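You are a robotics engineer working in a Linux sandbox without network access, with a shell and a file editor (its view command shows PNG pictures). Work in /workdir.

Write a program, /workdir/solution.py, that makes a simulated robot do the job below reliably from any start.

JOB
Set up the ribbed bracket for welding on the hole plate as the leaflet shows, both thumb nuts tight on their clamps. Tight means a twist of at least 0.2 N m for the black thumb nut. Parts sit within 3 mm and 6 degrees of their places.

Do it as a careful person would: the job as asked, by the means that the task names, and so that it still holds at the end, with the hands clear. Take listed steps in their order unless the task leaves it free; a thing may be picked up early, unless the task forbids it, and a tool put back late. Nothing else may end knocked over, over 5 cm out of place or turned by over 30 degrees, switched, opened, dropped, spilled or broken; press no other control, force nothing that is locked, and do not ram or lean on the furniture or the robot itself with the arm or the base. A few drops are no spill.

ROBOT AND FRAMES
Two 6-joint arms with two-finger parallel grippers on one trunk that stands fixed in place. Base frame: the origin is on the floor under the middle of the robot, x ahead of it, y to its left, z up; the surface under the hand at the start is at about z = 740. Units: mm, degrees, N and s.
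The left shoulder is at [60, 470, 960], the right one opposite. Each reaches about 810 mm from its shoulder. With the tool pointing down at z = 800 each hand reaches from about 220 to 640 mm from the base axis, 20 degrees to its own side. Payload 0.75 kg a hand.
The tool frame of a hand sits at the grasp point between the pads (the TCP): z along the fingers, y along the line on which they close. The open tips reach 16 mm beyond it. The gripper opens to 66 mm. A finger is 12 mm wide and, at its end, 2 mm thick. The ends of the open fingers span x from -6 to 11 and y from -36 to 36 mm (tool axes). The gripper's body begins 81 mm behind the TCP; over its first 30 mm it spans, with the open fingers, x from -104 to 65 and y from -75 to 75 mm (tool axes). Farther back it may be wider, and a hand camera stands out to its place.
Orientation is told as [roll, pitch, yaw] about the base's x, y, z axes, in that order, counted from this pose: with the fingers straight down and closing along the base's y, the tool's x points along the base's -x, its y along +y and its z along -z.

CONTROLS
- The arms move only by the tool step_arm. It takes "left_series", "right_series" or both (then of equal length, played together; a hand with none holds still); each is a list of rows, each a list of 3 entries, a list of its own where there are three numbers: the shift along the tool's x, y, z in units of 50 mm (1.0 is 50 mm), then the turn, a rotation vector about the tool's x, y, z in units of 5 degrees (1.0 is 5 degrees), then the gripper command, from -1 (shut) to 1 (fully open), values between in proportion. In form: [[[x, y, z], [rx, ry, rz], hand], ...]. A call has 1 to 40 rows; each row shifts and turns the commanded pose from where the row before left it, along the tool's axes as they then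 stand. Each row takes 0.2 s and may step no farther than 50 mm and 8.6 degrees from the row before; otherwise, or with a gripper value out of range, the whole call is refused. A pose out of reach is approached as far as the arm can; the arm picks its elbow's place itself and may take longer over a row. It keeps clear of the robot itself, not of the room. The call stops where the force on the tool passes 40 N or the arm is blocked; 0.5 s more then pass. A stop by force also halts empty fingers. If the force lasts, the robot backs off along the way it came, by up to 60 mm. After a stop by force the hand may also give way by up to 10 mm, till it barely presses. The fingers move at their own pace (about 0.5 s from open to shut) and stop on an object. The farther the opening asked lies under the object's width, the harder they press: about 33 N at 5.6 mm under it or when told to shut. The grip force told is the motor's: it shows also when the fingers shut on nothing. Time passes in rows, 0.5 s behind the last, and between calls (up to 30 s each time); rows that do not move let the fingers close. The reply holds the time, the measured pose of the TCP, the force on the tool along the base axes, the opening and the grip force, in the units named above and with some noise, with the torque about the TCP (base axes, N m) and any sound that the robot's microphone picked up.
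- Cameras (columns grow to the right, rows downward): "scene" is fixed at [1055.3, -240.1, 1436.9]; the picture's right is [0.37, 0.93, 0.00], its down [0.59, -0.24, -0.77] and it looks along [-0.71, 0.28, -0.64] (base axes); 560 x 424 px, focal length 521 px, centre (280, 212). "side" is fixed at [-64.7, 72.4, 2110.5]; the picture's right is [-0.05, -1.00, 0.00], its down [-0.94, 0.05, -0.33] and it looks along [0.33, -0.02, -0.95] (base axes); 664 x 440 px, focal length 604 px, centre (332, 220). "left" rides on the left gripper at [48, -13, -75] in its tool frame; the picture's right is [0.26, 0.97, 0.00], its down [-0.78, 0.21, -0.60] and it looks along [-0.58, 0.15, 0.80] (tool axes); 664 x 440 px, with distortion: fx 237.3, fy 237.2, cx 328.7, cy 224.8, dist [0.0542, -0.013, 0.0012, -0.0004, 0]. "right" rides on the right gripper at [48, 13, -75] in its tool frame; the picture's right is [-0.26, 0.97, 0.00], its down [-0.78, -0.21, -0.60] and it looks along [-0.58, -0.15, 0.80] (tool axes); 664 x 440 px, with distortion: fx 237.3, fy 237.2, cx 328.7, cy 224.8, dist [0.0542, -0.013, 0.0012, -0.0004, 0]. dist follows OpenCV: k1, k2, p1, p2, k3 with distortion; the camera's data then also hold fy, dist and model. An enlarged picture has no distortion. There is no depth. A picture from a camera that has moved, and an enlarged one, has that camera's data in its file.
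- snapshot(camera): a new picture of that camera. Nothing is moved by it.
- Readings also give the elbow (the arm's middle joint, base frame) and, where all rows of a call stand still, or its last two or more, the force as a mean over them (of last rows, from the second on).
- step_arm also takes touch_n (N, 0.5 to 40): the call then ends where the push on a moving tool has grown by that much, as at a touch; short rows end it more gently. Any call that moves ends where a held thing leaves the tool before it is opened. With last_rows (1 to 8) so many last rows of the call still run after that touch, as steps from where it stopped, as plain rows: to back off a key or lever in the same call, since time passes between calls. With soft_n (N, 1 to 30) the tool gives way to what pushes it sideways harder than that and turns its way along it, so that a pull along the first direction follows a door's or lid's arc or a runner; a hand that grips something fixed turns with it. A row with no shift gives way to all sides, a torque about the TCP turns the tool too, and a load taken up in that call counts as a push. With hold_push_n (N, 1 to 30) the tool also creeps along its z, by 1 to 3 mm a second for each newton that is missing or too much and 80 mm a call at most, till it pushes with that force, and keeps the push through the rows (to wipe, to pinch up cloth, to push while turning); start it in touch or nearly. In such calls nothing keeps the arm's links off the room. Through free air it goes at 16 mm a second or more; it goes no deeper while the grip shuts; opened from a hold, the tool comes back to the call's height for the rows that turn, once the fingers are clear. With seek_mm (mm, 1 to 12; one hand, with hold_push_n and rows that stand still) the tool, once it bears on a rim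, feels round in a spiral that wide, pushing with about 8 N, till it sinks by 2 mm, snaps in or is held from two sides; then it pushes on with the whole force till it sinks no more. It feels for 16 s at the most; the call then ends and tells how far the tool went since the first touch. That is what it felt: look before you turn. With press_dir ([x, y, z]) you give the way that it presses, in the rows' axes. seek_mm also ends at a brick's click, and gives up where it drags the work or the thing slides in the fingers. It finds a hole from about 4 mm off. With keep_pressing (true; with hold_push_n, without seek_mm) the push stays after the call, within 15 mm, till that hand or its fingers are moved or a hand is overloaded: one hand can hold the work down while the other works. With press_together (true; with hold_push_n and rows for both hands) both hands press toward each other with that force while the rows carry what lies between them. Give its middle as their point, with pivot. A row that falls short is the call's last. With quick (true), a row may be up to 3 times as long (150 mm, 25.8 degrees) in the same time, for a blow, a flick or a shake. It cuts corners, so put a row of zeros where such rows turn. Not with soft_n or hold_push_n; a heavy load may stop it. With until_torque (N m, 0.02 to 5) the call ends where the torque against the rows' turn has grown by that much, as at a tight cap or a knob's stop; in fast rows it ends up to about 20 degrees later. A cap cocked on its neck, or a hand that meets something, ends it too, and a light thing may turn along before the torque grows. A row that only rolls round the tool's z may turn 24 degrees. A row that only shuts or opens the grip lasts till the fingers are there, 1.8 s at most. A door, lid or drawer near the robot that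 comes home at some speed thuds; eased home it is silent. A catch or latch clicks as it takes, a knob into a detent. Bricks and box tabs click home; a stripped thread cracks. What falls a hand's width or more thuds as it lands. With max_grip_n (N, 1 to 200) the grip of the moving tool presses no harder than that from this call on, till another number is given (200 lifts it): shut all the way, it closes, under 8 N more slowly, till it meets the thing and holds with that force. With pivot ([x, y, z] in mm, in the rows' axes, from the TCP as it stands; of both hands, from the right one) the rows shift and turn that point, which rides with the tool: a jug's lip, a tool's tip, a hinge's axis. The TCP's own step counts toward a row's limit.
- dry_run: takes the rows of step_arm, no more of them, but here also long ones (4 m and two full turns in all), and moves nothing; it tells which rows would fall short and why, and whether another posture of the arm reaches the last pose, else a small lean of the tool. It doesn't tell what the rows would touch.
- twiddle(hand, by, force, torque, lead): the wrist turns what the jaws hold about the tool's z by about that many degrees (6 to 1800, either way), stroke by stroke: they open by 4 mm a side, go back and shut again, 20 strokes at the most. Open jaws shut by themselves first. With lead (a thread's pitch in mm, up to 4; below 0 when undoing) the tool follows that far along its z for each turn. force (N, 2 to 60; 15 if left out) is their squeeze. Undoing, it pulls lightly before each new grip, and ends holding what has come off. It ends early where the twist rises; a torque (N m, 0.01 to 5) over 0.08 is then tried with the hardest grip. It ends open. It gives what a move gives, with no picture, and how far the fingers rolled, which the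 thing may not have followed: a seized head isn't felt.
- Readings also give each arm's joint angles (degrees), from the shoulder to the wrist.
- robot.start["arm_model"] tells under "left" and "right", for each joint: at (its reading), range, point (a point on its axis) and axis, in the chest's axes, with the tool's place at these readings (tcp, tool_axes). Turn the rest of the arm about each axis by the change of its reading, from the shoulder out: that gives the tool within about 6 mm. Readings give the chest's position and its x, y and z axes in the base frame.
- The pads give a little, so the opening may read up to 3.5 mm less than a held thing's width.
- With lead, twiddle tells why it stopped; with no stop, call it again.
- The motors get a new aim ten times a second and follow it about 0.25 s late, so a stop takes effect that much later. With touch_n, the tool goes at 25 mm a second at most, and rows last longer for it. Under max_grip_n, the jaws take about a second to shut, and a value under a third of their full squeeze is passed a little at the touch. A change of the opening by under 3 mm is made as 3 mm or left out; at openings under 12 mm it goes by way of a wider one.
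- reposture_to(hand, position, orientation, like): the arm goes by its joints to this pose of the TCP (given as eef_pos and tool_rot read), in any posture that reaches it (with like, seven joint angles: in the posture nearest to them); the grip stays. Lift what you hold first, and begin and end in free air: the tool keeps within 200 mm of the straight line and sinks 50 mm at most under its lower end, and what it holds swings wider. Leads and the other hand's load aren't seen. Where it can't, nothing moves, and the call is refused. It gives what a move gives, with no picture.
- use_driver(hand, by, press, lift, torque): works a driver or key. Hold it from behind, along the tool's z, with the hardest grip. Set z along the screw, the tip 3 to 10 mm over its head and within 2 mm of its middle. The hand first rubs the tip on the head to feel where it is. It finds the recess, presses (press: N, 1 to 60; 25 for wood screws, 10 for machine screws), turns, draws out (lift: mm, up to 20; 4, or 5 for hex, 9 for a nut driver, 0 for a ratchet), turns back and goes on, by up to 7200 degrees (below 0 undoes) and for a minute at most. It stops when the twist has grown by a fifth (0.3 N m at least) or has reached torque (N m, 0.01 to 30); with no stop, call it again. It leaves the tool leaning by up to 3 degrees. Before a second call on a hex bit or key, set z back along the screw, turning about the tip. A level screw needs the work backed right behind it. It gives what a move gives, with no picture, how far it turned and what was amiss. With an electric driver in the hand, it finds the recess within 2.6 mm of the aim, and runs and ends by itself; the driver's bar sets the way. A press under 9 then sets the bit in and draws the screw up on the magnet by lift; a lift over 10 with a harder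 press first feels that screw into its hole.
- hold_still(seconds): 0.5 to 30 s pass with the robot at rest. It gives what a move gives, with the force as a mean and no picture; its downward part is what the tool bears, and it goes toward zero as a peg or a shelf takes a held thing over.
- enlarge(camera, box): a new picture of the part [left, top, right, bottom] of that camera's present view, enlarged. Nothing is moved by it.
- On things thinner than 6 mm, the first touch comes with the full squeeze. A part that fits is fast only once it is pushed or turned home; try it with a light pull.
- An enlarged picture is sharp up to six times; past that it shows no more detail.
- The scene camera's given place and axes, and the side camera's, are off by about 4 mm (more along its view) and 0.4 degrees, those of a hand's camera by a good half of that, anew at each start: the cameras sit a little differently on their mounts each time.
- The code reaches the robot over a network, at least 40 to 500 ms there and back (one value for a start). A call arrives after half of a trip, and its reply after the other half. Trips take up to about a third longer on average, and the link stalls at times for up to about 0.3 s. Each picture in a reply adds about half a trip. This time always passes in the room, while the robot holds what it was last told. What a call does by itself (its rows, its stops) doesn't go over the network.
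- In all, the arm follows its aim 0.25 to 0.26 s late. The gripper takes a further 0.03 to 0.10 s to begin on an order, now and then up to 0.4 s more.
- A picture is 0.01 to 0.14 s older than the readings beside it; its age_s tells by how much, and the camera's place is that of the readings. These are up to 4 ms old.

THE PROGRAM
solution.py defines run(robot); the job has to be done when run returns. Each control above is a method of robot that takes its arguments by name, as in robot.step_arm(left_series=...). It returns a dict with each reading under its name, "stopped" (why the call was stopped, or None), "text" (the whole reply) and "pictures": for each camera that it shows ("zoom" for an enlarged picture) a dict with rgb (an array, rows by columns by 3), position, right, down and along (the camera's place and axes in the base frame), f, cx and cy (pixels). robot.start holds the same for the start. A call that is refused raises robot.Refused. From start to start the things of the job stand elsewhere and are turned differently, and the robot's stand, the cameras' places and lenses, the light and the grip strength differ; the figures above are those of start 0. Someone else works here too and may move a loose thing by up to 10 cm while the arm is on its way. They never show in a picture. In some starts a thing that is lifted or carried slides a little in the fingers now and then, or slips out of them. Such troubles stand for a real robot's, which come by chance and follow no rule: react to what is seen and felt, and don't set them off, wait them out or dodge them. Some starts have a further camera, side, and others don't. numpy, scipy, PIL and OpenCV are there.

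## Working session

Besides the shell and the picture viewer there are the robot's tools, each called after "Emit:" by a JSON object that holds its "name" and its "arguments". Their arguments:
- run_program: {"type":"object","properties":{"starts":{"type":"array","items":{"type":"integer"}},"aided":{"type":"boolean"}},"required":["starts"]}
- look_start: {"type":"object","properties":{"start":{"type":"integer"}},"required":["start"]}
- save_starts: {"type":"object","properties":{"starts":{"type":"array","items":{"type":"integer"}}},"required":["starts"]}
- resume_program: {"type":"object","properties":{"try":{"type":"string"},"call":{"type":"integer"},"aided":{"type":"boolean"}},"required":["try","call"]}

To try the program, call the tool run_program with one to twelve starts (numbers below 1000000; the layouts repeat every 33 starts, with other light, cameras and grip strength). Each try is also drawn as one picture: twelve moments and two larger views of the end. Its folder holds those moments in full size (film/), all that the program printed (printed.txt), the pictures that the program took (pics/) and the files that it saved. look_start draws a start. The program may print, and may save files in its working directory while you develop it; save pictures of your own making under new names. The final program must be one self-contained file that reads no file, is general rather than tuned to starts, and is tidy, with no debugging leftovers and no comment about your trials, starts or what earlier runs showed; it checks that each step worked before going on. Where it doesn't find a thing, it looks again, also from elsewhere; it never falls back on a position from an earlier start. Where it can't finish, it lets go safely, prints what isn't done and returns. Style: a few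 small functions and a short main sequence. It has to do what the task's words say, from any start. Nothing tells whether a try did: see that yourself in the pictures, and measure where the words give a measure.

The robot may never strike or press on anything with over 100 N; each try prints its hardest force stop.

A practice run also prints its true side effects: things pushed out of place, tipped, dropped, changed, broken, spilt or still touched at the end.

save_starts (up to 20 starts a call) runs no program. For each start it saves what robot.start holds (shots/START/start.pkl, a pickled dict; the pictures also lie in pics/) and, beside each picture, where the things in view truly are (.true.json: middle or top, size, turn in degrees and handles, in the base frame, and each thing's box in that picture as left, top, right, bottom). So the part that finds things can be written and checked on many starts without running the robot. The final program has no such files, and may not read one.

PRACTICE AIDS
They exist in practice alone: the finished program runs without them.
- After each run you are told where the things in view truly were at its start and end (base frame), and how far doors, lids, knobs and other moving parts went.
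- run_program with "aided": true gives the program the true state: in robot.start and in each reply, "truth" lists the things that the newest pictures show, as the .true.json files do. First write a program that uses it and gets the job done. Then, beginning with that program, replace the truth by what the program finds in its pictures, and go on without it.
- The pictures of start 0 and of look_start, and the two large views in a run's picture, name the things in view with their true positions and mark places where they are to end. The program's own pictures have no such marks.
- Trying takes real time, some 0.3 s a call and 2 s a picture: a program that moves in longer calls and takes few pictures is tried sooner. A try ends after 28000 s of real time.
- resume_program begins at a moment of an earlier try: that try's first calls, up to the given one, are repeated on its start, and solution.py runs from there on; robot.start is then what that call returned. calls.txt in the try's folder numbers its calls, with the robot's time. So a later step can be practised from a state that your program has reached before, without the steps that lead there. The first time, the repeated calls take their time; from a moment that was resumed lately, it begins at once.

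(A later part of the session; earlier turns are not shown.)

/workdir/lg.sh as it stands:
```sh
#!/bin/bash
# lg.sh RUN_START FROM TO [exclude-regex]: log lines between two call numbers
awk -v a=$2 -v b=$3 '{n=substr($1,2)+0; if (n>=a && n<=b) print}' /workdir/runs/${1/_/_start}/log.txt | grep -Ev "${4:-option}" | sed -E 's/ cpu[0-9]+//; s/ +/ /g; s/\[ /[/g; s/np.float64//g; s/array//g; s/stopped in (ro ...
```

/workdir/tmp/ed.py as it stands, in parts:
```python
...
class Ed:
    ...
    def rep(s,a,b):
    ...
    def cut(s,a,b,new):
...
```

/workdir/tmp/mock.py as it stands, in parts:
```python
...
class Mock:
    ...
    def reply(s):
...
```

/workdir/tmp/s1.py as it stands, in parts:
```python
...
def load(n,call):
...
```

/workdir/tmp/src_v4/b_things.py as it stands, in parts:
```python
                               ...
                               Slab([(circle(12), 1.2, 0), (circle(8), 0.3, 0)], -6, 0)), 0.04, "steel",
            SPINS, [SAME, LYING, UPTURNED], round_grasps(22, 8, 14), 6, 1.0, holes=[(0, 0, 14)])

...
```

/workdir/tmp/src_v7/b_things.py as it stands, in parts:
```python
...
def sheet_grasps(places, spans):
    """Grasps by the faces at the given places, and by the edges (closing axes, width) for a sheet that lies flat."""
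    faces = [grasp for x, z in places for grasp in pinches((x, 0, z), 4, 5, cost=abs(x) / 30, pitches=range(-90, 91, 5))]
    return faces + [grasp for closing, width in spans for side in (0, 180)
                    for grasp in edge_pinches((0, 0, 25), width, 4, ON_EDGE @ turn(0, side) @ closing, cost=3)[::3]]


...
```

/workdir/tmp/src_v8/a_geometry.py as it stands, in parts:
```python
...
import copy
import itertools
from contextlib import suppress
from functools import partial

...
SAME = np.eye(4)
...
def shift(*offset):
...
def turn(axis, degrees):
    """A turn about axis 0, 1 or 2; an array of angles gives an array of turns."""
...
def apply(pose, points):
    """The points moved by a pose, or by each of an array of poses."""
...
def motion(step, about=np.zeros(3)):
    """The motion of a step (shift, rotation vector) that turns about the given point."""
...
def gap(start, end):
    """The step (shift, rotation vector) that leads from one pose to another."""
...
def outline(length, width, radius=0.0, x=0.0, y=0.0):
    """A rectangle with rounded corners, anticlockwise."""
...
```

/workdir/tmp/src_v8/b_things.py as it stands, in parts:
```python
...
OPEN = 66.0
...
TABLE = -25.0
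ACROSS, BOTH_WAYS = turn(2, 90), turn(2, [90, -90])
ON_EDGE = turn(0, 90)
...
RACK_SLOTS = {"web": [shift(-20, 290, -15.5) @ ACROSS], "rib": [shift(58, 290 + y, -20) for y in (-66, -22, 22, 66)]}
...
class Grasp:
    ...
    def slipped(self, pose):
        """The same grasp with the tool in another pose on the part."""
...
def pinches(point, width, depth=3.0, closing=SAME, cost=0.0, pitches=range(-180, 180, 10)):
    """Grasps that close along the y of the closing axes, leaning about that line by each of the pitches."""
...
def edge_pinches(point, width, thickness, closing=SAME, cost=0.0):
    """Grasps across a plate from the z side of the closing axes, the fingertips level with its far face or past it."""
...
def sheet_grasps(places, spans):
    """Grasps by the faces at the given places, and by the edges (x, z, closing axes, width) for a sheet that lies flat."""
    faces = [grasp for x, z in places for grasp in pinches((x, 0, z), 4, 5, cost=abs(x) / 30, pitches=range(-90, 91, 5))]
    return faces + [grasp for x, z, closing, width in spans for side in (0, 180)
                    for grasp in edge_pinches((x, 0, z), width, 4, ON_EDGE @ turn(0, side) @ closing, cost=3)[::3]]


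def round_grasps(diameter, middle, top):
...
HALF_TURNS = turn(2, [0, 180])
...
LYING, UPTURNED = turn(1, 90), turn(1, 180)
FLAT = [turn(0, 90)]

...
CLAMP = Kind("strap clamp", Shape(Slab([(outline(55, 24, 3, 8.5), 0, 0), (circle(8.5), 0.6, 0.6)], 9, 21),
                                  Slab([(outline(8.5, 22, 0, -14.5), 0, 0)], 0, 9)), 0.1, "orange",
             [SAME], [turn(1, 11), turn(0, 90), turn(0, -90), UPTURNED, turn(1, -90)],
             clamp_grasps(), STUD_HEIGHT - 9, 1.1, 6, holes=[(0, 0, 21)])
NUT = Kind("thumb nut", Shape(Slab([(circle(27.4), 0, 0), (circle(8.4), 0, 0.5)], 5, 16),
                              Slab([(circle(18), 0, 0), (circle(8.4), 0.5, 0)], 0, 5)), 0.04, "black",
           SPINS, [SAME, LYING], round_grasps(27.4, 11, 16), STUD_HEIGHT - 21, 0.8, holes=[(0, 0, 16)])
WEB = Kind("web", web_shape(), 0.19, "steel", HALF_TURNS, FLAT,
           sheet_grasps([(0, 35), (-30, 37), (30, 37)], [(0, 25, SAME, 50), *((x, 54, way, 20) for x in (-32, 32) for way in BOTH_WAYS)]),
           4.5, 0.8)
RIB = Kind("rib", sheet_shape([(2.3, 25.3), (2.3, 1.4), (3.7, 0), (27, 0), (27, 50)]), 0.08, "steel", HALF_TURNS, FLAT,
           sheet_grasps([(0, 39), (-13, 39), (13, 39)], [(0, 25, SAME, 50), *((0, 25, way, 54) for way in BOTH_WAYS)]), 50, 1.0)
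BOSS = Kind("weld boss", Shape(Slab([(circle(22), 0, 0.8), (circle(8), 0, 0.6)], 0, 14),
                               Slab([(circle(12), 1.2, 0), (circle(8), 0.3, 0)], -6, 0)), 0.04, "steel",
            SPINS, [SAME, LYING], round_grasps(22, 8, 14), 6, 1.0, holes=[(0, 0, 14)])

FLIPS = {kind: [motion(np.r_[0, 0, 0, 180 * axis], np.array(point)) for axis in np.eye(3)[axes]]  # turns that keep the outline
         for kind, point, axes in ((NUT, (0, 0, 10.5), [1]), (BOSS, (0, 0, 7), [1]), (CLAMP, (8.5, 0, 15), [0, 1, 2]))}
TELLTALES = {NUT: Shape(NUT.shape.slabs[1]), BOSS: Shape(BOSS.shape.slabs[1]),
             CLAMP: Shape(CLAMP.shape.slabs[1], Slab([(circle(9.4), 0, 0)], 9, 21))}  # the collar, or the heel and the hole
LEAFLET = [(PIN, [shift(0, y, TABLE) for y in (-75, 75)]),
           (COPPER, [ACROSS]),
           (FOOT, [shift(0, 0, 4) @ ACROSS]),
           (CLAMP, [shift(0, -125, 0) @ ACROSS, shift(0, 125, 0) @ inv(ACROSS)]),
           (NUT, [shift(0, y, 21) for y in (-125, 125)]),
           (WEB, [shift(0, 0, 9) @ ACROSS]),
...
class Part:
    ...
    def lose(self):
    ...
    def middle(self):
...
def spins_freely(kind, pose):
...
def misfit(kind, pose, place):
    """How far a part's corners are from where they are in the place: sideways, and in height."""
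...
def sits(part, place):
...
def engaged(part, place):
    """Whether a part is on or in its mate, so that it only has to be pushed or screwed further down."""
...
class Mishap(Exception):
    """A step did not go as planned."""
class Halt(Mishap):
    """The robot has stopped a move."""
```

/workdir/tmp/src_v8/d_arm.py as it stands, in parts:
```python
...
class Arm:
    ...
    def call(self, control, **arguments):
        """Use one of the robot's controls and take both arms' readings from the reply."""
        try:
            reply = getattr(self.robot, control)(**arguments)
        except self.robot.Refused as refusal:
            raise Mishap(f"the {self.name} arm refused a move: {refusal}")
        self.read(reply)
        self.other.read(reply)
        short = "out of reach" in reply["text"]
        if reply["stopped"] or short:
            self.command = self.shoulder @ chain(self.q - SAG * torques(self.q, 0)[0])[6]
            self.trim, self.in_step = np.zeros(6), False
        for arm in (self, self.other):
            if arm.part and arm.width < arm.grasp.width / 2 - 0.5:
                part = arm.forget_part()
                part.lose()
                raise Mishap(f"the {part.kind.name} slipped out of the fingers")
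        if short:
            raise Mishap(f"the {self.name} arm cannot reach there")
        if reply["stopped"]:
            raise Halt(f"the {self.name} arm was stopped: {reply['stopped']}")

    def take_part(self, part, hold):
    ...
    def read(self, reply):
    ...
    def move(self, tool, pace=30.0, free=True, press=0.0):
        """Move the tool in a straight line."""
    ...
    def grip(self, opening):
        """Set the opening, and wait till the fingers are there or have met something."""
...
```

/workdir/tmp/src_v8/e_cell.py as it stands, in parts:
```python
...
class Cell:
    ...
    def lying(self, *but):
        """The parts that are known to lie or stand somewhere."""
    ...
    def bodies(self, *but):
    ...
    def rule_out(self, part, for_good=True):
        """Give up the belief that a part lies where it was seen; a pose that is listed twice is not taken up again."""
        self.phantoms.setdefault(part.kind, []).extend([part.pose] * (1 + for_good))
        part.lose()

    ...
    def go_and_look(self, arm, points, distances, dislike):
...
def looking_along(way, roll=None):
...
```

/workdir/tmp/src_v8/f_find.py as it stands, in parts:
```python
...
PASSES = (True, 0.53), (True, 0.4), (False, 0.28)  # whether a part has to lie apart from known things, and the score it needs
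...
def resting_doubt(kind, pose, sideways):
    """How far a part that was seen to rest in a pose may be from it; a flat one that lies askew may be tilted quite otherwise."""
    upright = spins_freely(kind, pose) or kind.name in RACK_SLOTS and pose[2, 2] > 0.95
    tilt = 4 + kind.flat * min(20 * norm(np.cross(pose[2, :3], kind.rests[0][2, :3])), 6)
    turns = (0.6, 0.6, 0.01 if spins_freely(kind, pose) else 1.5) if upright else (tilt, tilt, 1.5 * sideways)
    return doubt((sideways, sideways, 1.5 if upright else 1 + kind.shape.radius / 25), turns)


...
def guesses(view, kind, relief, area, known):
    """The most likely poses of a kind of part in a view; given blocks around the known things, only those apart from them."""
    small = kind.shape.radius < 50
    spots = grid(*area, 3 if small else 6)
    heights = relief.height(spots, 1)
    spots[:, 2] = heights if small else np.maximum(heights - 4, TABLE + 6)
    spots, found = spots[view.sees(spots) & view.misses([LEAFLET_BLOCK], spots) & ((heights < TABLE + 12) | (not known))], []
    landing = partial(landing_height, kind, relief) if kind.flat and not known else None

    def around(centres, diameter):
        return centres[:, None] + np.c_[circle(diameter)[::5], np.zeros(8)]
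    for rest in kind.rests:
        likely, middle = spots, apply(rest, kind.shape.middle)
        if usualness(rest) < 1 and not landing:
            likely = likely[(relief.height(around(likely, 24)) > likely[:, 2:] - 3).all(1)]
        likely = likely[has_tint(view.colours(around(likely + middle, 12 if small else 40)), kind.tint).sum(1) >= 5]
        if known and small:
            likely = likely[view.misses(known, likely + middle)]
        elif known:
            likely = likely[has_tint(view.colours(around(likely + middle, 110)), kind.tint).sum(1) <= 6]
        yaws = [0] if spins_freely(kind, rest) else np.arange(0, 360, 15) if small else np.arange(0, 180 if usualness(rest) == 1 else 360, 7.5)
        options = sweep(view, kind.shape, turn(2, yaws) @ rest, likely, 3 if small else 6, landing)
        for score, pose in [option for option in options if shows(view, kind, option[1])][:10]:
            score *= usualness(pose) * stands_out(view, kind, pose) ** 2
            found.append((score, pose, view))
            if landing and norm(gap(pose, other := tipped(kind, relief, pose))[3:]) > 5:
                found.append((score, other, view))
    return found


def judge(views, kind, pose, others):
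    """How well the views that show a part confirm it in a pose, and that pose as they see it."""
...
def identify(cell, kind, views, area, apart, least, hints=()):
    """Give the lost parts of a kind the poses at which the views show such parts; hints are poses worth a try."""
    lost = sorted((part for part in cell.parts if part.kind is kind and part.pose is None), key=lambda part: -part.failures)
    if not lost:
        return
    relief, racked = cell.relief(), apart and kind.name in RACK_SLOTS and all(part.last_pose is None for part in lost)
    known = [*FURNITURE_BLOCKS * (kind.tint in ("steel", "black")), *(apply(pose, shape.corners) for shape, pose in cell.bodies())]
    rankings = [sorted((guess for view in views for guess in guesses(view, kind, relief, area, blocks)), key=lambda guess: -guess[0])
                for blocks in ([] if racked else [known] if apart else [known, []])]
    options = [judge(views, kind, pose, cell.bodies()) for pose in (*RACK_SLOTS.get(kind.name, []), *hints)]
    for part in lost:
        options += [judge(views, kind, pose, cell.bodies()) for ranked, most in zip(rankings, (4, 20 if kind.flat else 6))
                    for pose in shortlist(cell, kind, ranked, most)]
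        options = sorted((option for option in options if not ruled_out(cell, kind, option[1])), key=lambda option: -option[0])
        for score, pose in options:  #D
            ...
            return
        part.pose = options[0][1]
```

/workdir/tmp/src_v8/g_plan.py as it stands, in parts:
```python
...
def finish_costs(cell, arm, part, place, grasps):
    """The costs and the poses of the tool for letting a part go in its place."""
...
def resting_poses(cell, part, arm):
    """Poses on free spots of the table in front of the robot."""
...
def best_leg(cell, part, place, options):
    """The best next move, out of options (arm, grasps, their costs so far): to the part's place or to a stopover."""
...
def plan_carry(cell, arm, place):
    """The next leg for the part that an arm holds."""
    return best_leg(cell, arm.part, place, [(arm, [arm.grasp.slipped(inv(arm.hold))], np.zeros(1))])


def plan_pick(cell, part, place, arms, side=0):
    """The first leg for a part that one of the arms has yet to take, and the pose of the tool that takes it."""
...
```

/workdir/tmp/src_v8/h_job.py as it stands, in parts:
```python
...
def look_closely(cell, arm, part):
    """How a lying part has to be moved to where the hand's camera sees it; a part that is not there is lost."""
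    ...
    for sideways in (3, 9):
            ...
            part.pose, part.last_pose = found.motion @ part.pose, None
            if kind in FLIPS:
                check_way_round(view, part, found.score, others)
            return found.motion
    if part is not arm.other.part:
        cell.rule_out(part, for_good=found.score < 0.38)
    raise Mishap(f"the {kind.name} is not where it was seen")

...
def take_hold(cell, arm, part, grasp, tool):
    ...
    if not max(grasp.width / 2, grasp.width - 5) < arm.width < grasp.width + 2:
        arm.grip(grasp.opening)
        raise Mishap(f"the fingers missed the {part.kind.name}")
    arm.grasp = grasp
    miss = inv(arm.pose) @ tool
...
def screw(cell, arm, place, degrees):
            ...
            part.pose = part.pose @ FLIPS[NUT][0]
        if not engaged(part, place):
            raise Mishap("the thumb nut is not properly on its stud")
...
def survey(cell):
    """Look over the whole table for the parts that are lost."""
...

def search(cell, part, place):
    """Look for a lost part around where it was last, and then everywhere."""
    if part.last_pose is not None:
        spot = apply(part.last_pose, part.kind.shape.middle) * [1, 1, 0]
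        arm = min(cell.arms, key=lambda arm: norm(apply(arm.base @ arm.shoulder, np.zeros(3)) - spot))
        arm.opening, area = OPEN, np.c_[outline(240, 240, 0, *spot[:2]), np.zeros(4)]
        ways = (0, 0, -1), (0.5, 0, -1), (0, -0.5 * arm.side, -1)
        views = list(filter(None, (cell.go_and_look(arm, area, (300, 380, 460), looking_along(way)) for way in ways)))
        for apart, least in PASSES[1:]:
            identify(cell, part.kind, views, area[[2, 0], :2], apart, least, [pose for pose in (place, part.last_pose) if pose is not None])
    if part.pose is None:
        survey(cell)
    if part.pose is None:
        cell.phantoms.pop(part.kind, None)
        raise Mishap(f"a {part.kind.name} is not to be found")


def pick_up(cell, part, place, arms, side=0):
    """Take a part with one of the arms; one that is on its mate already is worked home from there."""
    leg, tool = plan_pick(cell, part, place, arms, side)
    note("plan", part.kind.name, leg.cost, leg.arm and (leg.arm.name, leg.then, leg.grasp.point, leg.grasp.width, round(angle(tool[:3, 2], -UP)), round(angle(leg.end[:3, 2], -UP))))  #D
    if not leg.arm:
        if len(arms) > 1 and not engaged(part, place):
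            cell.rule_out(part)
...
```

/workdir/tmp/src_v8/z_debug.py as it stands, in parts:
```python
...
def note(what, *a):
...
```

```bash
cd /workdir && cat tmp/ed.py && cat > tmp/e40.py <<'E'
exec(open('/workdir/tmp/ed.py').read())
e=Ed('b')
e.rep('''    faces = [grasp for x, z in places for grasp in pinches((x, 0, z), 4, 5, cost=abs(x) / 30, pitches=range(-90, 91, 5))]
    return faces + [grasp for x, z, closing, width in spans for side in (0, 180)
                    for grasp in edge_pinches((x, 0, z), width, 4, ON_EDGE @ turn(0, side) @ closing, cost=3)[::3]]''',
'''    faces = [grasp for x, z in places
             for grasp in pinches((x, 0, z), 4, 5, cost=abs(x) / 30, pitches=np.arange(-90, 91, 5) + 180 * (z < 25))]
    return faces + [grasp for closing, width in spans for side in (0, 180)
                    for grasp in edge_pinches((0, 0, 25), width, 4, ON_EDGE @ turn(0, side) @ closing, cost=3)[::3]]''')
e.rep('and by the edges (x, z, closing axes, width)','and by the edges (closing axes, width)')
e.rep('FLAT = [turn(0, 90)]','FLAT = turn(0, 90)')
e.rep('''SPINS, [SAME, LYING], round_grasps(27.4''','''SPINS, [SAME, LYING, UPTURNED], round_grasps(27.4''')
e.rep('''SPINS, [SAME, LYING], round_grasps(22''','''SPINS, [SAME, LYING, UPTURNED], round_grasps(22''')
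e.rep('''"steel", HALF_TURNS, FLAT,
           sheet_grasps([(0, 35), (-30, 37), (30, 37)], [(0, 25, SAME, 50), *((x, 54, way, 20) for x in (-32, 32) for way in BOTH_WAYS)]),
           4.5, 0.8)''','''"steel", HALF_TURNS, [FLAT, SAME],
           sheet_grasps([(0, 35), (-30, 37), (30, 37)], [(SAME, 50)]), 4.5, 0.8)''')
e.rep('''0.08, "steel", HALF_TURNS, FLAT,
           sheet_grasps([(0, 39), (-13, 39), (13, 39)], [(0, 25, SAME, 50), *((0, 25, way, 54) for way in BOTH_WAYS)]), 50, 1.0)''',
'''0.08, "steel", HALF_TURNS,
           [FLAT, SAME, LYING, UPTURNED],
           sheet_grasps([(0, 39), (-13, 39), (13, 39), (-15, 11), (15, 11)], [(SAME, 50), *((way, 54) for way in BOTH_WAYS)]), 50, 1.0)''')
e.rep('''FLIPS = {kind: [motion(np.r_[0, 0, 0, 180 * axis], np.array(point)) for axis in np.eye(3)[axes]]  # turns that keep the outline
         for kind, point, axes in ((NUT, (0, 0, 10.5), [1]), (BOSS, (0, 0, 7), [1]), (CLAMP, (8.5, 0, 15), [0, 1, 2]))}''',
'''FLIPS = {kind: [motion(np.r_[0, 0, 0, vector], np.array(point)) for vector in vectors]  # turns that keep the outline
         for kind, point, vectors in ((NUT, (0, 0, 10.5), [(0, 180, 0)]), (BOSS, (0, 0, 7), [(0, 180, 0)]),
                                      (CLAMP, (8.5, 0, 15), 180 * np.eye(3)), (RIB, (0, 0, 25), np.outer([90, 180, 270], [0, 1, 0])))}''')
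e=Ed('f')
e.rep('''    upright = spins_freely(kind, pose) or kind.name in RACK_SLOTS and pose[2, 2] > 0.95
    tilt = 4 + kind.flat * min(20 * norm(np.cross(pose[2, :3], kind.rests[0][2, :3])), 6)''',
'''    upright = spins_freely(kind, pose) or any(max(misfit(kind, pose, slot)) < 12 for slot in RACK_SLOTS.get(kind.name, ()))
    tilt = 4 + kind.flat * min(6, *(20 * norm(np.cross(pose[2, :3], rest[2, :3])) for rest in kind.rests))''')
e.rep('''            if landing and norm(gap(''','''            if landing and rest is kind.rests[0] and norm(gap(''')
e.rep('''        part.pose = options[0][1]''','''        flips = [judge(views, kind, options[0][1] @ flip, cell.bodies()) for flip in FLIPS[RIB] if kind is RIB and not racked]
        for score, pose in flips:  #D
            note("option flipped", kind.name, score, apply(pose, kind.shape.middle), pose[:3, 2])  #D
        part.pose = max(options[0], *flips, key=lambda option: option[0])[1] if flips else options[0][1]''')
e=Ed('g')
e.rep('''    """The next leg for the part that an arm holds."""
    return best_leg(cell, arm.part, place, [(arm, [arm.grasp.slipped(inv(arm.hold))], np.zeros(1))])''',
'''    """The next leg for the part that an arm holds; if the fingers have gone too deep, it will be let go a little higher."""
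    backs = np.array([0, 2, 4])
    return best_leg(cell, arm.part, place, [(arm, [arm.grasp.slipped(inv(arm.hold) @ shift(0, 0, -back)) for back in backs], backs)])''')
e=Ed('e')
e.rep('''        self.phantoms.setdefault(part.kind, []).extend([part.pose] * (1 + for_good))
        part.lose()''','''        if part in self.lying():
            self.phantoms.setdefault(part.kind, []).extend([part.pose] * (1 + for_good))
            part.lose()''')
e=Ed('h')
e.rep('if kind in FLIPS:','if kind in TELLTALES:')
e.rep('''    if part is not arm.other.part:
        cell.rule_out(part, for_good=found.score < 0.38)''','''    cell.rule_out(part, for_good=found.score < 0.38)''')
e.rep('''        arm.grip(grasp.opening)
        raise Mishap(f"the fingers missed''','''        arm.grip(grasp.opening)
        cell.rule_out(part, for_good=False)
        raise Mishap(f"the fingers missed''')
e.rep('''        if len(arms) > 1 and not engaged(part, place):''','''        if not engaged(part, place):''')
E
python3 tmp/e40.py; cat tmp/hs_a.txt tmp/hs_b.txt
```

```text
"""Small helper for editing the sources."""
class Ed:
    def __init__(s,name):
        import glob
        s.p=glob.glob(f'/workdir/src/{name}*')[0]; s.s=open(s.p).read()
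    def rep(s,a,b):
        assert s.s.count(a)==1,(s.s.count(a),a)
        s.s=s.s.replace(a,b); s.save(); return s
    def cut(s,a,b,new):
        assert s.s.count(a)==1,(s.s.count(a),a)
        i=s.s.index(a); j=s.s.index(b,i+1) if b else len(s.s)
        s.s=s.s[:i]+new+s.s[j:]; s.save(); return s
    def save(s): open(s.p,'w').write(s.s)
031_40 75 20
031_40 96 locating pin 3
031_40 106 locating pin 3
031_40 173 copper plate 3
031_40 255 strap clamp 3
031_52 78 22
031_52 118 locating pin 3
031_52 128 locating pin 3
031_52 175 copper plate 3
031_52 216 foot plate 3
031_52 277 strap clamp 3
031_52 362 thumb nut 3
031_52 453 rib 3
```

```bash
cd /workdir && cat > tmp/e41.py <<'E'
exec(open('/workdir/tmp/ed.py').read())
Ed('a').rep('import itertools\n','import itertools\nimport re\n')
Ed('d').rep('''        if reply["stopped"]:
            raise Halt(f"the {self.name} arm was stopped: {reply['stopped']}")''','''        if reply["stopped"]:
            hard = any(int(force) > 44 for force in re.findall(r"(\\d+) N", reply["stopped"]))
            raise (Mishap if hard else Halt)(f"the {self.name} arm was {reply['stopped']}")''')
Ed('b').rep('"""The robot has stopped a move."""','"""The robot has stopped a move at so low a force that it may have been the joints\' friction."""')
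e=Ed('h')
e.cut('def search(cell','def pick_up','''def search(cell, part, place):
    """Look for a lost part around where it was last, and then everywhere; if it seems to be in its place, look closer."""
    if part.last_pose is not None:
        spot = apply(part.last_pose, part.kind.shape.middle) * [1, 1, 0]
        arm, area = free_arm_near(cell, spot), np.c_[outline(240, 240, 0, *spot[:2]), np.zeros(4)]
        ways = (0, 0, -1), (0.5, 0, -1), (0, -0.5 * arm.side, -1)
        views = list(filter(None, (cell.go_and_look(arm, area, (300, 380, 460), looking_along(way)) for way in ways)))
        for apart, least in PASSES[1:]:
            identify(cell, part.kind, views, area[[2, 0], :2], apart, least, [pose for pose in (place, part.last_pose) if pose is not None])
    if part.pose is None:
        survey(cell)
    if part.pose is None:
        cell.phantoms.pop(part.kind, None)
        raise Mishap(f"a {part.kind.name} is not to be found")
    if place is not None and sits(part, place):
        arm = free_arm_near(cell, part.middle)
        cell.go_and_look(arm, part.middle[None], (170, 220, 280), looking_along((0.5, -0.3 * arm.side, -1)))
        look_closely(cell, arm, part)


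''')
e.rep('''def search(cell''','''def free_arm_near(cell, spot):
    arm = min(cell.arms, key=lambda arm: norm(apply(arm.base @ arm.shoulder, np.zeros(3)) - spot))
    arm.opening = OPEN
    return arm


def search(cell''')
E
python3 tmp/e41.py; sleep 240; cat tmp/hs_a.txt tmp/hs_b.txt
```

```text
031_40 75 20
031_40 96 locating pin 3
031_40 106 locating pin 3
031_40 173 copper plate 3
031_40 255 strap clamp 3
SKIPPED a strap clamp could not be fitted: the strap clamp lies another way round
031_40 533 rib 3
031_40 580 rib 23
031_40 591 rib 3
031_40 599 rib 3
031_40 607 rib 3
031_40 615 rib 3
SKIPPED a rib could not be fitted: a rib is not to be found
031_40 637 rib 3
031_40 723 rib 3
031_40 731 rib 3
031_40 739 rib 3
031_40 747 rib 3
SKIPPED a rib could not be fitted: a rib is not to be found
031_40 771 rib 3
031_40 788 rib 3
031_40 876 rib 3
031_40 886 rib 3
SKIPPED a rib could not be fitted: a rib is not to be found
031_40 done 901 44
031_50 74 21
031_50 92 locating pin 3
031_50 267 thumb nut 3
031_50 303 thumb nut 3
031_52 78 22
031_52 118 locating pin 3
031_52 128 locating pin 3
031_52 175 copper plate 3
031_52 216 foot plate 3
031_52 277 strap clamp 3
031_52 362 thumb nut 3
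031_52 453 rib 3
031_52 525 rib 3
031_52 576 rib 3
031_52 584 rib 3
031_52 594 rib 3
031_52 612 rib 3
SKIPPED a rib could not be fitted: the rib is not where it was seen
031_52 638 rib 3
031_52 653 rib 3
031_52 665 rib 3
031_52 707 rib 20
031_52 717 rib 3
031_52 728 rib 3
031_52 done 731 42
031_56 73 20
031_56 279 thumb nut 3
031_56 326 thumb nut 23
031_56 395 web 3
031_56 403 web 3
031_56 411 web 3
```

```bash
cd /workdir && W=190 ./lg.sh 031_40 240 345 "settle|register|option|sink" | head -90
```

```text
[242 t464] gripped left 23.80 24 [-0.17 0.19 0.79 0.13 0.13 0.11]
[244 t466] held strap clamp #87 score 0.64 n249 [-0.21 0.13 -0. -0.2 -0.48 0.16]
[244 t466] held strap clamp #88 score 0.64 n205 [-0.11 0.46 -0.4 -1.5 -0.55 -0.36]
[244 t466] leg strap clamp 0.09 fit
[245 t468] DROPPING strap clamp [-9.04 123.65 57.11]
[246 t469] MISHAP the strap clamp was let fall <[-44, 105, 11] y76.0 t180> <[0, -116, 11] y-90.0 t0>
[255 t481] plan strap clamp 6.94 ('left', 'fit', ([6., 0., 21.]), 24, 27, 30)
[257 t486] close strap clamp #89 score 0.76 n229 [0.3 -0.24 0.59 -3.01 -1.91 0.15]
[257 t486] telltale strap clamp 0.46 0.73 0.35 0.13
[257 t486] MISHAP the strap clamp lies another way round <[-44, 105, 11] y76.0 t180> <[0, -116, 11] y-90.0 t0>
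[259 t489] plan strap clamp 15.91 ('left', 'set down', ([8.5, 0. , 15. ]), 55, 10, 10)
[261 t494] close strap clamp #90 score 0.76 n269 [-0.11 0.36 -0.77 -0.67 0.8 -0.15]
[261 t494] telltale strap clamp 0.60 0.43 0.26 0.21
[266 t501] gripped left 54.60 55 [-0.36 0.18 0.33 0.03 0.08 0.06]
[268 t503] held strap clamp #91 score 0.72 n237 [0.58 0.05 -0.2 0.09 -0.08 -0.11]
[268 t503] held strap clamp #92 score 0.72 n237 [0.63 0.09 -0.27 0.08 -0.11 -0.14]
[268 t503] leg strap clamp 12.51 set down
[273 t514] plan strap clamp 13.84 ('left', 'set down', ([6. , 0. , 15.5]), 24, 0, 0)
[275 t519] close strap clamp #93 score 0.70 n324 [0.02 -0.84 -0.05 0.74 -0.34 -0.06]
[275 t519] telltale strap clamp 0.58 0.41 0.08 0.13
[280 t527] gripped left 23.80 24 [-0.23 -1.3 -2.34 -0.23 -0. -0.08]
[282 t529] held strap clamp #94 score 0.66 n294 [0.44 -0.39 0.26 0.14 -0.06 0.17]
[282 t529] held strap clamp #95 score 0.66 n292 [0.41 -0.41 0.29 0.24 -0.14 0.19]
[282 t529] leg strap clamp 12.71 set down
[287 t538] plan strap clamp 13.64 ('left', 'set down', ([6. , 0. , 15.5]), 24, 0, 0)
[289 t540] close strap clamp #96 score 0.70 n323 [0.51 -0.67 -0.13 0.65 -0.02 -0.07]
[289 t540] telltale strap clamp 0.57 0.43 0.09 0.13
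[293 t547] gripped left 23.80 24 [-0.24 -0.85 -2.76 -0.11 -0.12 -0.03]
[295 t549] held strap clamp #97 score 0.65 n286 [-0.11 0.08 -0.04 0.34 -0.25 0.06]
[295 t549] held strap clamp #98 score 0.65 n287 [-0.12 0.08 -0.04 0.38 -0.29 0.06]
[295 t549] leg strap clamp 12.79 set down
[300 t558] plan strap clamp 13.07 ('right', 'set down', ([6. , 0. , 15.5]), 24, 0, 0)
[303 t569] close strap clamp #99 score 0.76 n270 [-1.31 0.42 -0.53 0.54 -0.31 0.06]
[303 t569] telltale strap clamp 0.65 0.46 0.20 0.24
[307 t575] gripped right 23.80 24 [-0.16 -0.65 -2.05 -0.27 -0.03 0.06]
[309 t577] held strap clamp #100 score 0.73 n240 [0.05 0.28 0.29 0.07 0.36 0.11]
[309 t577] held strap clamp #101 score 0.73 n238 [0.05 0.28 0.3 0.03 0.4 0.09]
[309 t577] leg strap clamp 12.56 set down
[314 t588] plan strap clamp 13.83 ('right', 'set down', ([6. , 0. , 15.5]), 24, 0, 0)
[316 t590] close strap clamp #102 score 0.65 n306 [0.22 0.71 -0.56 3.77 0.26 -0.25]
[316 t590] telltale strap clamp 0.64 0.43 0.07 0.23
[320 t596] gripped right 23.80 24 [2.22 -0.11 -1.54 0.12 -0.32 -0.34]
[322 t598] held strap clamp #103 score 0.76 n243 [0.08 0.07 0.5 -2.3 -0.26 -0.29]
[322 t598] held strap clamp #104 score 0.69 n240 [0.1 0.22 0.5 -2.98 -0.2 -0.4 ]
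[322 t598] leg strap clamp 12.57 set down
[327 t607] plan strap clamp 13.65 ('right', 'set down', ([6. , 0. , 15.5]), 24, 10, 10)
[329 t610] close strap clamp #105 score 0.78 n226 [0.64 0.61 -0.13 2.14 -0.5 0.16]
[329 t610] telltale strap clamp 0.68 0.46 0.05 0.34
[333 t616] gripped right 23.80 24 [-2.08 1.28 -1.6 -0.11 0.05 0.19]
[335 t618] held strap clamp #106 score 0.73 n236 [0.17 1.18 -0.31 -0.46 -0.06 0.41]
[335 t618] held strap clamp #107 score 0.73 n233 [0.17 1.18 -0.32 -0.51 -0.05 0.4 ]
[335 t618] leg strap clamp 12.57 set down
[340 t633] plan strap clamp 13.89 ('right', 'set down', ([6. , 0. , 15.5]), 24, 10, 10)
[342 t641] close strap clamp #108 score 0.68 n263 [-1.41 0.97 -0.03 -0.08 -0.24 -0.21]
[342 t641] telltale strap clamp 0.59 0.39 0.03 0.10
```

```bash
cd /workdir && grep -E "clamp" runs/031_start51/log.txt | grep -Ev "option|settle|sink|found" | sed -E 's/ cpu[0-9]+//; s/ +/ /g; s/np.float64//g; s/array//g' | cut -c1-170 | head -120
```

```text
[170 t332] CHECKPOINT strap clamp call 170
[170 t332] plan strap clamp 0.22 ('right', 'fit', ([ 6. , 0. , 15.5]), 24, 1, 10)
[175 t344] close strap clamp #63 score 0.75 n236 [-0.23 -0.3 -0.11 1.75 0.05 0.14]
[175 t344] telltale strap clamp 0.43 0.17 0.25 0.04
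[180 t351] held strap clamp #64 score 0.77 n191 [ 0.06 0.35 -0.16 -0.33 -0.32 -0.15]
[180 t351] held strap clamp #65 score 0.77 n193 [ 0.06 0.36 -0.17 -0.33 -0.35 -0.15]
[180 t351] leg strap clamp 0.23 fit
[182 t358] held strap clamp #67 score 0.74 n208 [-0.17 -0.48 0.03 1.79 0.22 -0.46]
[182 t358] held strap clamp #68 score 0.74 n211 [-0.16 -0.53 0.06 2.02 0.27 -0.48]
[186 t363] held strap clamp #70 score 0.73 n211 [-0.23 -0.45 0.1 1.76 0.17 -0.56]
[186 t363] held strap clamp #71 score 0.73 n211 [-0.22 -0.48 0.11 1.9 0.19 -0.58]
[195 t375] confirm strap clamp #73 score 0.81 n180 [0.17 1.25 0.82 0.06 0.12 0.53]
[195 t375] confirmed strap clamp [1.42 0.87] <[-67, 289, -16] y-170.0 t5> <[0, -115, 11] y-89.0 t0>
[195 t375] CHECKPOINT strap clamp call 195
[195 t375] plan strap clamp 0.02 ('left', 'fit', ([ 6. , 0. , 15.5]), 24, 4, 0)
[198 t383] close strap clamp #74 score 0.67 n260 [-0.66 0.17 -1.13 2.24 5.83 -0.25]
[198 t383] telltale strap clamp 0.45 0.38 0.15 0.05
[203 t390] held strap clamp #75 score 0.61 n232 [ 0.16 0.04 -0.39 0.08 -0.62 0.05]
[203 t390] held strap clamp #76 score 0.61 n231 [ 0.18 0.05 -0.5 0.15 -0.76 0.05]
[203 t390] leg strap clamp 0.00 fit
[204 t393] DROPPING strap clamp [-33.63 234.68 65.93]
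[205 t394] MISHAP the strap clamp was let fall <[-105, 207, -7] y38.0 t165> <[0, -115, 11] y-89.0 t0>
[214 t407] plan strap clamp 13.84 ('left', 'set down', ([ 6. , 0. , 15.5]), 24, 12, 0)
[216 t415] close strap clamp #77 score 0.75 n264 [-0.71 -0.63 0.53 -2.08 3.4 -0.62]
[216 t415] telltale strap clamp 0.67 0.40 0.13 0.39
[222 t424] held strap clamp #78 score 0.79 n238 [ 0.07 0.01 0.49 0.59 -0.79 0.06]
[222 t424] held strap clamp #79 score 0.79 n240 [ 0.07 0.01 0.49 0.64 -0.85 0.03]
[222 t424] leg strap clamp 12.72 set down
[227 t440] plan strap clamp 12.97 ('left', 'set down', ([ 6. , 0. , 15.5]), 24, 0, 0)
[229 t443] close strap clamp #80 score 0.74 n269 [ 0.17 -0.13 -0.67 0.15 0.23 0.02]
[229 t443] telltale strap clamp 0.65 0.59 0.22 0.29
[237 t454] held strap clamp #81 score 0.75 n243 [ 0.21 -0.15 0.06 -0.19 -0.19 0.11]
[237 t454] held strap clamp #82 score 0.75 n243 [ 0.21 -0.15 0.06 -0.2 -0.19 0.11]
[237 t454] leg strap clamp 12.52 set down
[242 t464] plan strap clamp 13.23 ('left', 'set down', ([ 6. , 0. , 15.5]), 24, 0, 0)
[244 t472] close strap clamp #83 score 0.69 n275 [ 0.64 0.02 -0.46 0.86 0.31 -0.16]
[244 t472] telltale strap clamp 0.62 0.41 0.05 0.12
[250 t480] held strap clamp #84 score 0.67 n254 [-0.21 0.04 0.13 0. -0.04 0.33]
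[250 t480] held strap clamp #85 score 0.67 n253 [-0.21 0.06 0.11 0.05 -0.05 0.31]
[250 t480] leg strap clamp 12.59 set down
[255 t492] plan strap clamp 13.61 ('left', 'set down', ([ 6. , 0. , 15.5]), 24, 0, 0)
[257 t495] close strap clamp #86 score 0.71 n323 [-0.16 0.12 -0.7 0.15 0.2 -0.16]
[257 t495] telltale strap clamp 0.61 0.46 0.16 0.13
[264 t505] held strap clamp #87 score 0.65 n251 [ 0.07 -0.1 0.19 0.3 -0.17 0.26]
[264 t505] held strap clamp #88 score 0.66 n250 [ 0.07 -0.1 0.2 0.3 -0.18 0.27]
[264 t505] leg strap clamp 12.64 set down
[268 t513] plan strap clamp 13.22 ('left', 'set down', ([ 6. , 0. , 15.5]), 24, 0, 0)
[270 t516] close strap clamp #89 score 0.70 n269 [ 0.12 -1.58 -0.8 -0.24 -0.01 0.34]
[270 t516] telltale strap clamp 0.62 0.43 0.05 0.11
[277 t526] held strap clamp #90 score 0.66 n250 [ 0.48 -0.46 0.54 0.46 -0.17 0.43]
[277 t526] held strap clamp #91 score 0.66 n249 [ 0.48 -0.46 0.54 0.52 -0.23 0.42]
[277 t526] leg strap clamp 12.58 set down
[282 t535] plan strap clamp 13.57 ('left', 'set down', ([ 6. , 0. , 15.5]), 24, 10, 10)
[284 t539] close strap clamp #92 score 0.67 n295 [ 0.51 -1.06 -0.92 -0.56 0.04 0.15]
[284 t539] telltale strap clamp 0.58 0.43 0.05 0.07
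[290 t548] held strap clamp #93 score 0.63 n226 [ 2.01 -2.02 0.89 0.53 -0.23 0.13]
[290 t548] held strap clamp #94 score 0.64 n226 [ 2. -2.03 0.9 0.58 -0.28 0.13]
[290 t548] leg strap clamp 12.57 set down
[295 t557] plan strap clamp 13.06 ('left', 'set down', ([ 6. , 0. , 15.5]), 24, 1, 0)
[297 t561] close strap clamp #95 score 0.71 n322 [-0.04 0.04 -0.73 0.05 0.58 -0.09]
[297 t561] telltale strap clamp 0.62 0.43 0.09 0.11
[303 t570] held strap clamp #96 score 0.68 n250 [ 0.39 -0.46 0.1 0.39 -0.19 0.13]
[303 t570] held strap clamp #97 score 0.68 n250 [ 0.39 -0.46 0.1 0.43 -0.22 0.13]
[303 t570] leg strap clamp 12.58 set down
[308 t579] plan strap clamp 13.63 ('left', 'set down', ([ 6. , 0. , 15.5]), 24, 0, 0)
[310 t582] close strap clamp #98 score 0.70 n269 [-0.17 -0.23 -0.71 -0.01 0.04 -0.03]
[310 t582] telltale strap clamp 0.60 0.41 0.06 0.11
[317 t592] held strap clamp #99 score 0.67 n251 [ 0.21 -0.24 0.39 0.36 -0.32 0.27]
[317 t592] held strap clamp #100 score 0.67 n251 [ 0.21 -0.24 0.4 0.39 -0.33 0.28]
[317 t592] leg strap clamp 12.64 set down
[322 t602] plan strap clamp 13.18 ('left', 'set down', ([ 6. , 0. , 15.5]), 24, 0, 0)
[324 t605] close strap clamp #101 score 0.70 n273 [-0.19 -0.09 -0.8 -0.24 0.21 0.22]
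[324 t605] telltale strap clamp 0.61 0.43 0.15 0.11
[330 t614] held strap clamp #102 score 0.66 n258 [ 0.38 -0.38 0.5 0.35 -0.22 0.02]
[330 t614] held strap clamp #103 score 0.66 n256 [ 0.37 -0.38 0.52 0.39 -0.23 0.04]
[330 t614] leg strap clamp 12.59 set down
[334 t622] plan strap clamp 13.15 ('left', 'set down', ([ 6. , 0. , 15.5]), 24, 0, 0)
[336 t625] close strap clamp #104 score 0.71 n324 [-0.16 -0.02 -0.65 -0.14 0.18 -0.01]
[336 t625] telltale strap clamp 0.61 0.44 0.16 0.11
[342 t633] held strap clamp #105 score 0.67 n249 [ 0.59 -0.57 0.37 0.25 -0.12 0.41]
[342 t633] held strap clamp #106 score 0.67 n259 [ 0.61 -0.57 0.34 0.23 -0.13 0.39]
[342 t633] leg strap clamp 12.61 set down
[347 t643] plan strap clamp 13.49 ('left', 'set down', ([ 6. , 0. , 15.5]), 24, 0, 0)
[349 t646] close strap clamp #107 score 0.70 n327 [-0.11 0.28 -0.74 -0.23 0.14 -0.08]
[349 t646] telltale strap clamp 0.59 0.45 0.13 0.15
[355 t655] held strap clamp #108 score 0.66 n250 [ 0.95 -0.92 0.44 0.25 -0.27 0.56]
[355 t655] held strap clamp #109 score 0.66 n259 [ 0.95 -0.92 0.44 0.24 -0.26 0.56]
[355 t655] leg strap clamp 12.58 set down
[360 t664] plan strap clamp 13.62 ('left', 'set down', ([ 6. , 0. , 15.5]), 24, 0, 0)
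[362 t668] close strap clamp #110 score 0.71 n327 [-0.11 0. -0.82 0.22 -0.07 -0.1 ]
[362 t668] telltale strap clamp 0.59 0.44 0.12 0.11
[368 t676] held strap clamp #111 score 0.67 n250 [ 0.9 -0.91 0.45 0.11 -0.13 -0.11]
[368 t676] held strap clamp #112 score 0.67 n249 [ 0.9 -0.91 0.46 0.11 -0.13 -0.11]
[368 t676] leg strap clamp 12.60 set down
[373 t686] plan strap clamp 13.60 ('right', 'set down', ([ 6. , 0. , 15.5]), 24, 0, 0)
[376 t696] close strap clamp #113 score 0.66 n272 [-0.31 0.86 0.06 -0.28 0.22 0.04]
[376 t696] telltale strap clamp 0.55 0.41 0.05 0.06
[384 t707] held strap clamp #114 score 0.55 n284 [-0.39 0.21 0.29 0.1 0.45 0.14]
[384 t707] held strap clamp #115 score 0.55 n260 [-0.4 0.21 0.32 0.27 0.26 0.12]
[384 t707] held strap clamp #116 score 0.55 n284 [-0.39 0.23 0.33 0.11 0.43 0.11]
[384 t707] leg strap clamp 12.63 set down
[392 t725] plan strap clamp 13.53 ('right', 'set down', ([ 6. , 0. , 15.5]), 24, 0, 0)
[394 t727] close strap clamp #117 score 0.67 n273 [-0.1 -0.4 -0.37 -0.26 -0.24 -0.12]
[394 t727] telltale strap clamp 0.49 0.40 0.02 0.07
[400 t736] held strap clamp #118 score 0.60 n279 [ 0.19 0.58 0.25 1.2 -0.26 0.24]
[400 t736] held strap clamp #119 score 0.60 n279 [ 0.19 0.59 0.25 1.21 -0.3 0.25]
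[400 t736] SKIPPED a strap clamp could not be fitted: the strap clamp was let fall
```

```bash
cd /workdir && export OMP_NUM_THREADS=1 && cat tmp/hs_a.txt tmp/hs_b.txt | tail -22; cat > tmp/g2.py <<'E'
exec(open('/workdir/tmp/s1.py').read())
cell,V,kind,d=load('031_40',255)
part=[p for p in cell.parts if p.kind is kind and p.pose is None][0]
place=LEAFLET[3][1][1]
part.pose=shift(-140,60,TABLE)@turn(2,30)@CLAMP.rests[3]
import time;t=time.time()
leg,tool=plan_pick(cell,part,place,cell.arms)
print(time.time()-t,leg.cost,leg.arm.name,leg.then,leg.grasp.width,(leg.end@inv(leg.grasp.pose))[2,:3].round(2))
finishes={arm: kind.costs+finish_costs(cell,arm,part,place,kind.grasps)[0] for arm in cell.arms}
for arm in cell.arms:
    for k in np.flatnonzero(np.isfinite(finishes[arm])):
        g=kind.grasps[k]; print(arm.name,g.point,g.width,g.pose[:3,2].round(2),finishes[arm][k].round(1)) if g.cost<3.5 and g.point[2]<20 and abs(g.pose[2,2])<.85 else 0
E
python3 tmp/g2.py
```

```text
031_52 525 rib 3
031_52 576 rib 3
031_52 584 rib 3
031_52 594 rib 3
031_52 612 rib 3
SKIPPED a rib could not be fitted: the rib is not where it was seen
031_52 638 rib 3
031_52 653 rib 3
031_52 665 rib 3
031_52 707 rib 20
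031_52 717 rib 3
031_52 728 rib 3
031_52 done 731 42
031_56 73 20
031_56 279 thumb nut 3
031_56 326 thumb nut 23
031_56 395 web 3
031_56 403 web 3
031_56 411 web 3
031_56 419 web 3
031_56 done 421 13
031_51 75 21Traceback (most recent call last):
  File "/workdir/tmp/g2.py", line 8, in <module>
    print(time.time()-t,leg.cost,leg.arm.name,leg.then,leg.grasp.width,(leg.end@inv(leg.grasp.pose))[2,:3].round(2))
                                 ^^^^^^^^^^^^
AttributeError: 'NoneType' object has no attribute 'name'
```

```bash
cd /workdir && export OMP_NUM_THREADS=1 && sed -i 's/shift(-140,60,TABLE)/shift(-150,-40,TABLE)/; s/^print(time.time()-t.*/print(time.time()-t,leg.cost, leg.arm and (leg.arm.name,leg.then,leg.grasp.width,(leg.end@inv(leg.grasp.pose))[2,:3].round(2)))/' tmp/g2.py && cat >> tmp/g2.py <<'E'
print([(p.kind.name,p.middle.round()) for p in cell.lying()])
from collections import Counter
print(Counter(tuple(p[2,:3].round(1)) for p in resting_poses(cell,part,cell.arms[0])))
E
python3 tmp/g2.py
```

```text
2.275070905685425 12.843749999999996 ('left', 'set down', 24, array([-0.,  0., -1.]))
left [ 6.   0.  15.5] 24 [ 0.64  0.   -0.77] 1.3
left [ 6.   0.  15.5] 24 [-0.64  0.   -0.77] 2.3
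left [ 6.   0.  15.5] 24 [-0.77  0.   -0.64] 7.0
left [ 6.   0.  15.5] 24 [-0.64  0.   -0.77] 2.2
left [ 6.   0.  18.5] 24 [ 0.57  0.   -0.82] 1.7
left [ 6.   0.  18.5] 24 [ 0.64  0.   -0.77] 2.0
left [ 6.   0.  18.5] 24 [ 0.71  0.   -0.71] 2.4
left [ 6.   0.  18.5] 24 [-0.57  0.   -0.82] 2.1
left [ 6.   0.  18.5] 24 [-0.64  0.   -0.77] 3.0
left [ 6.   0.  18.5] 24 [-0.71  0.   -0.71] 4.8
[('locating pin', array([ 0., 75.,  1.])), ('locating pin', array([  0., -75.,   1.])), ('copper plate', array([-0., -0.,  2.])), ('foot plate', array([0., 0., 6.])), ('strap clamp', array([-150.,  -40.,  -18.])), ('strap clamp', array([   0., -118.,   14.])), ('thumb nut', array([-111., -124.,  -16.])), ('thumb nut', array([-212., -124.,  -16.])), ('web', array([-20., 291.,  10.])), ('rib', array([ 57., 269.,   6.])), ('rib', array([ 57., 313.,   6.])), ('rib', array([ 57., 357.,   6.])), ('rib', array([ 57., 224.,   9.])), ('top plate', array([ 106., -289.,  -11.])), ('weld boss', array([-105.,  359.,  -13.])), ('weld boss', array([224., 235., -13.]))]
Counter({(np.float64(-0.2), np.float64(0.0), np.float64(1.0)): 24, (np.float64(0.0), np.float64(1.0), np.float64(0.0)): 24, (np.float64(0.0), np.float64(-1.0), np.float64(0.0)): 24, (np.float64(-0.0), np.float64(0.0), np.float64(-1.0)): 24, (np.float64(1.0), np.float64(0.0), np.float64(0.0)): 24})
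```

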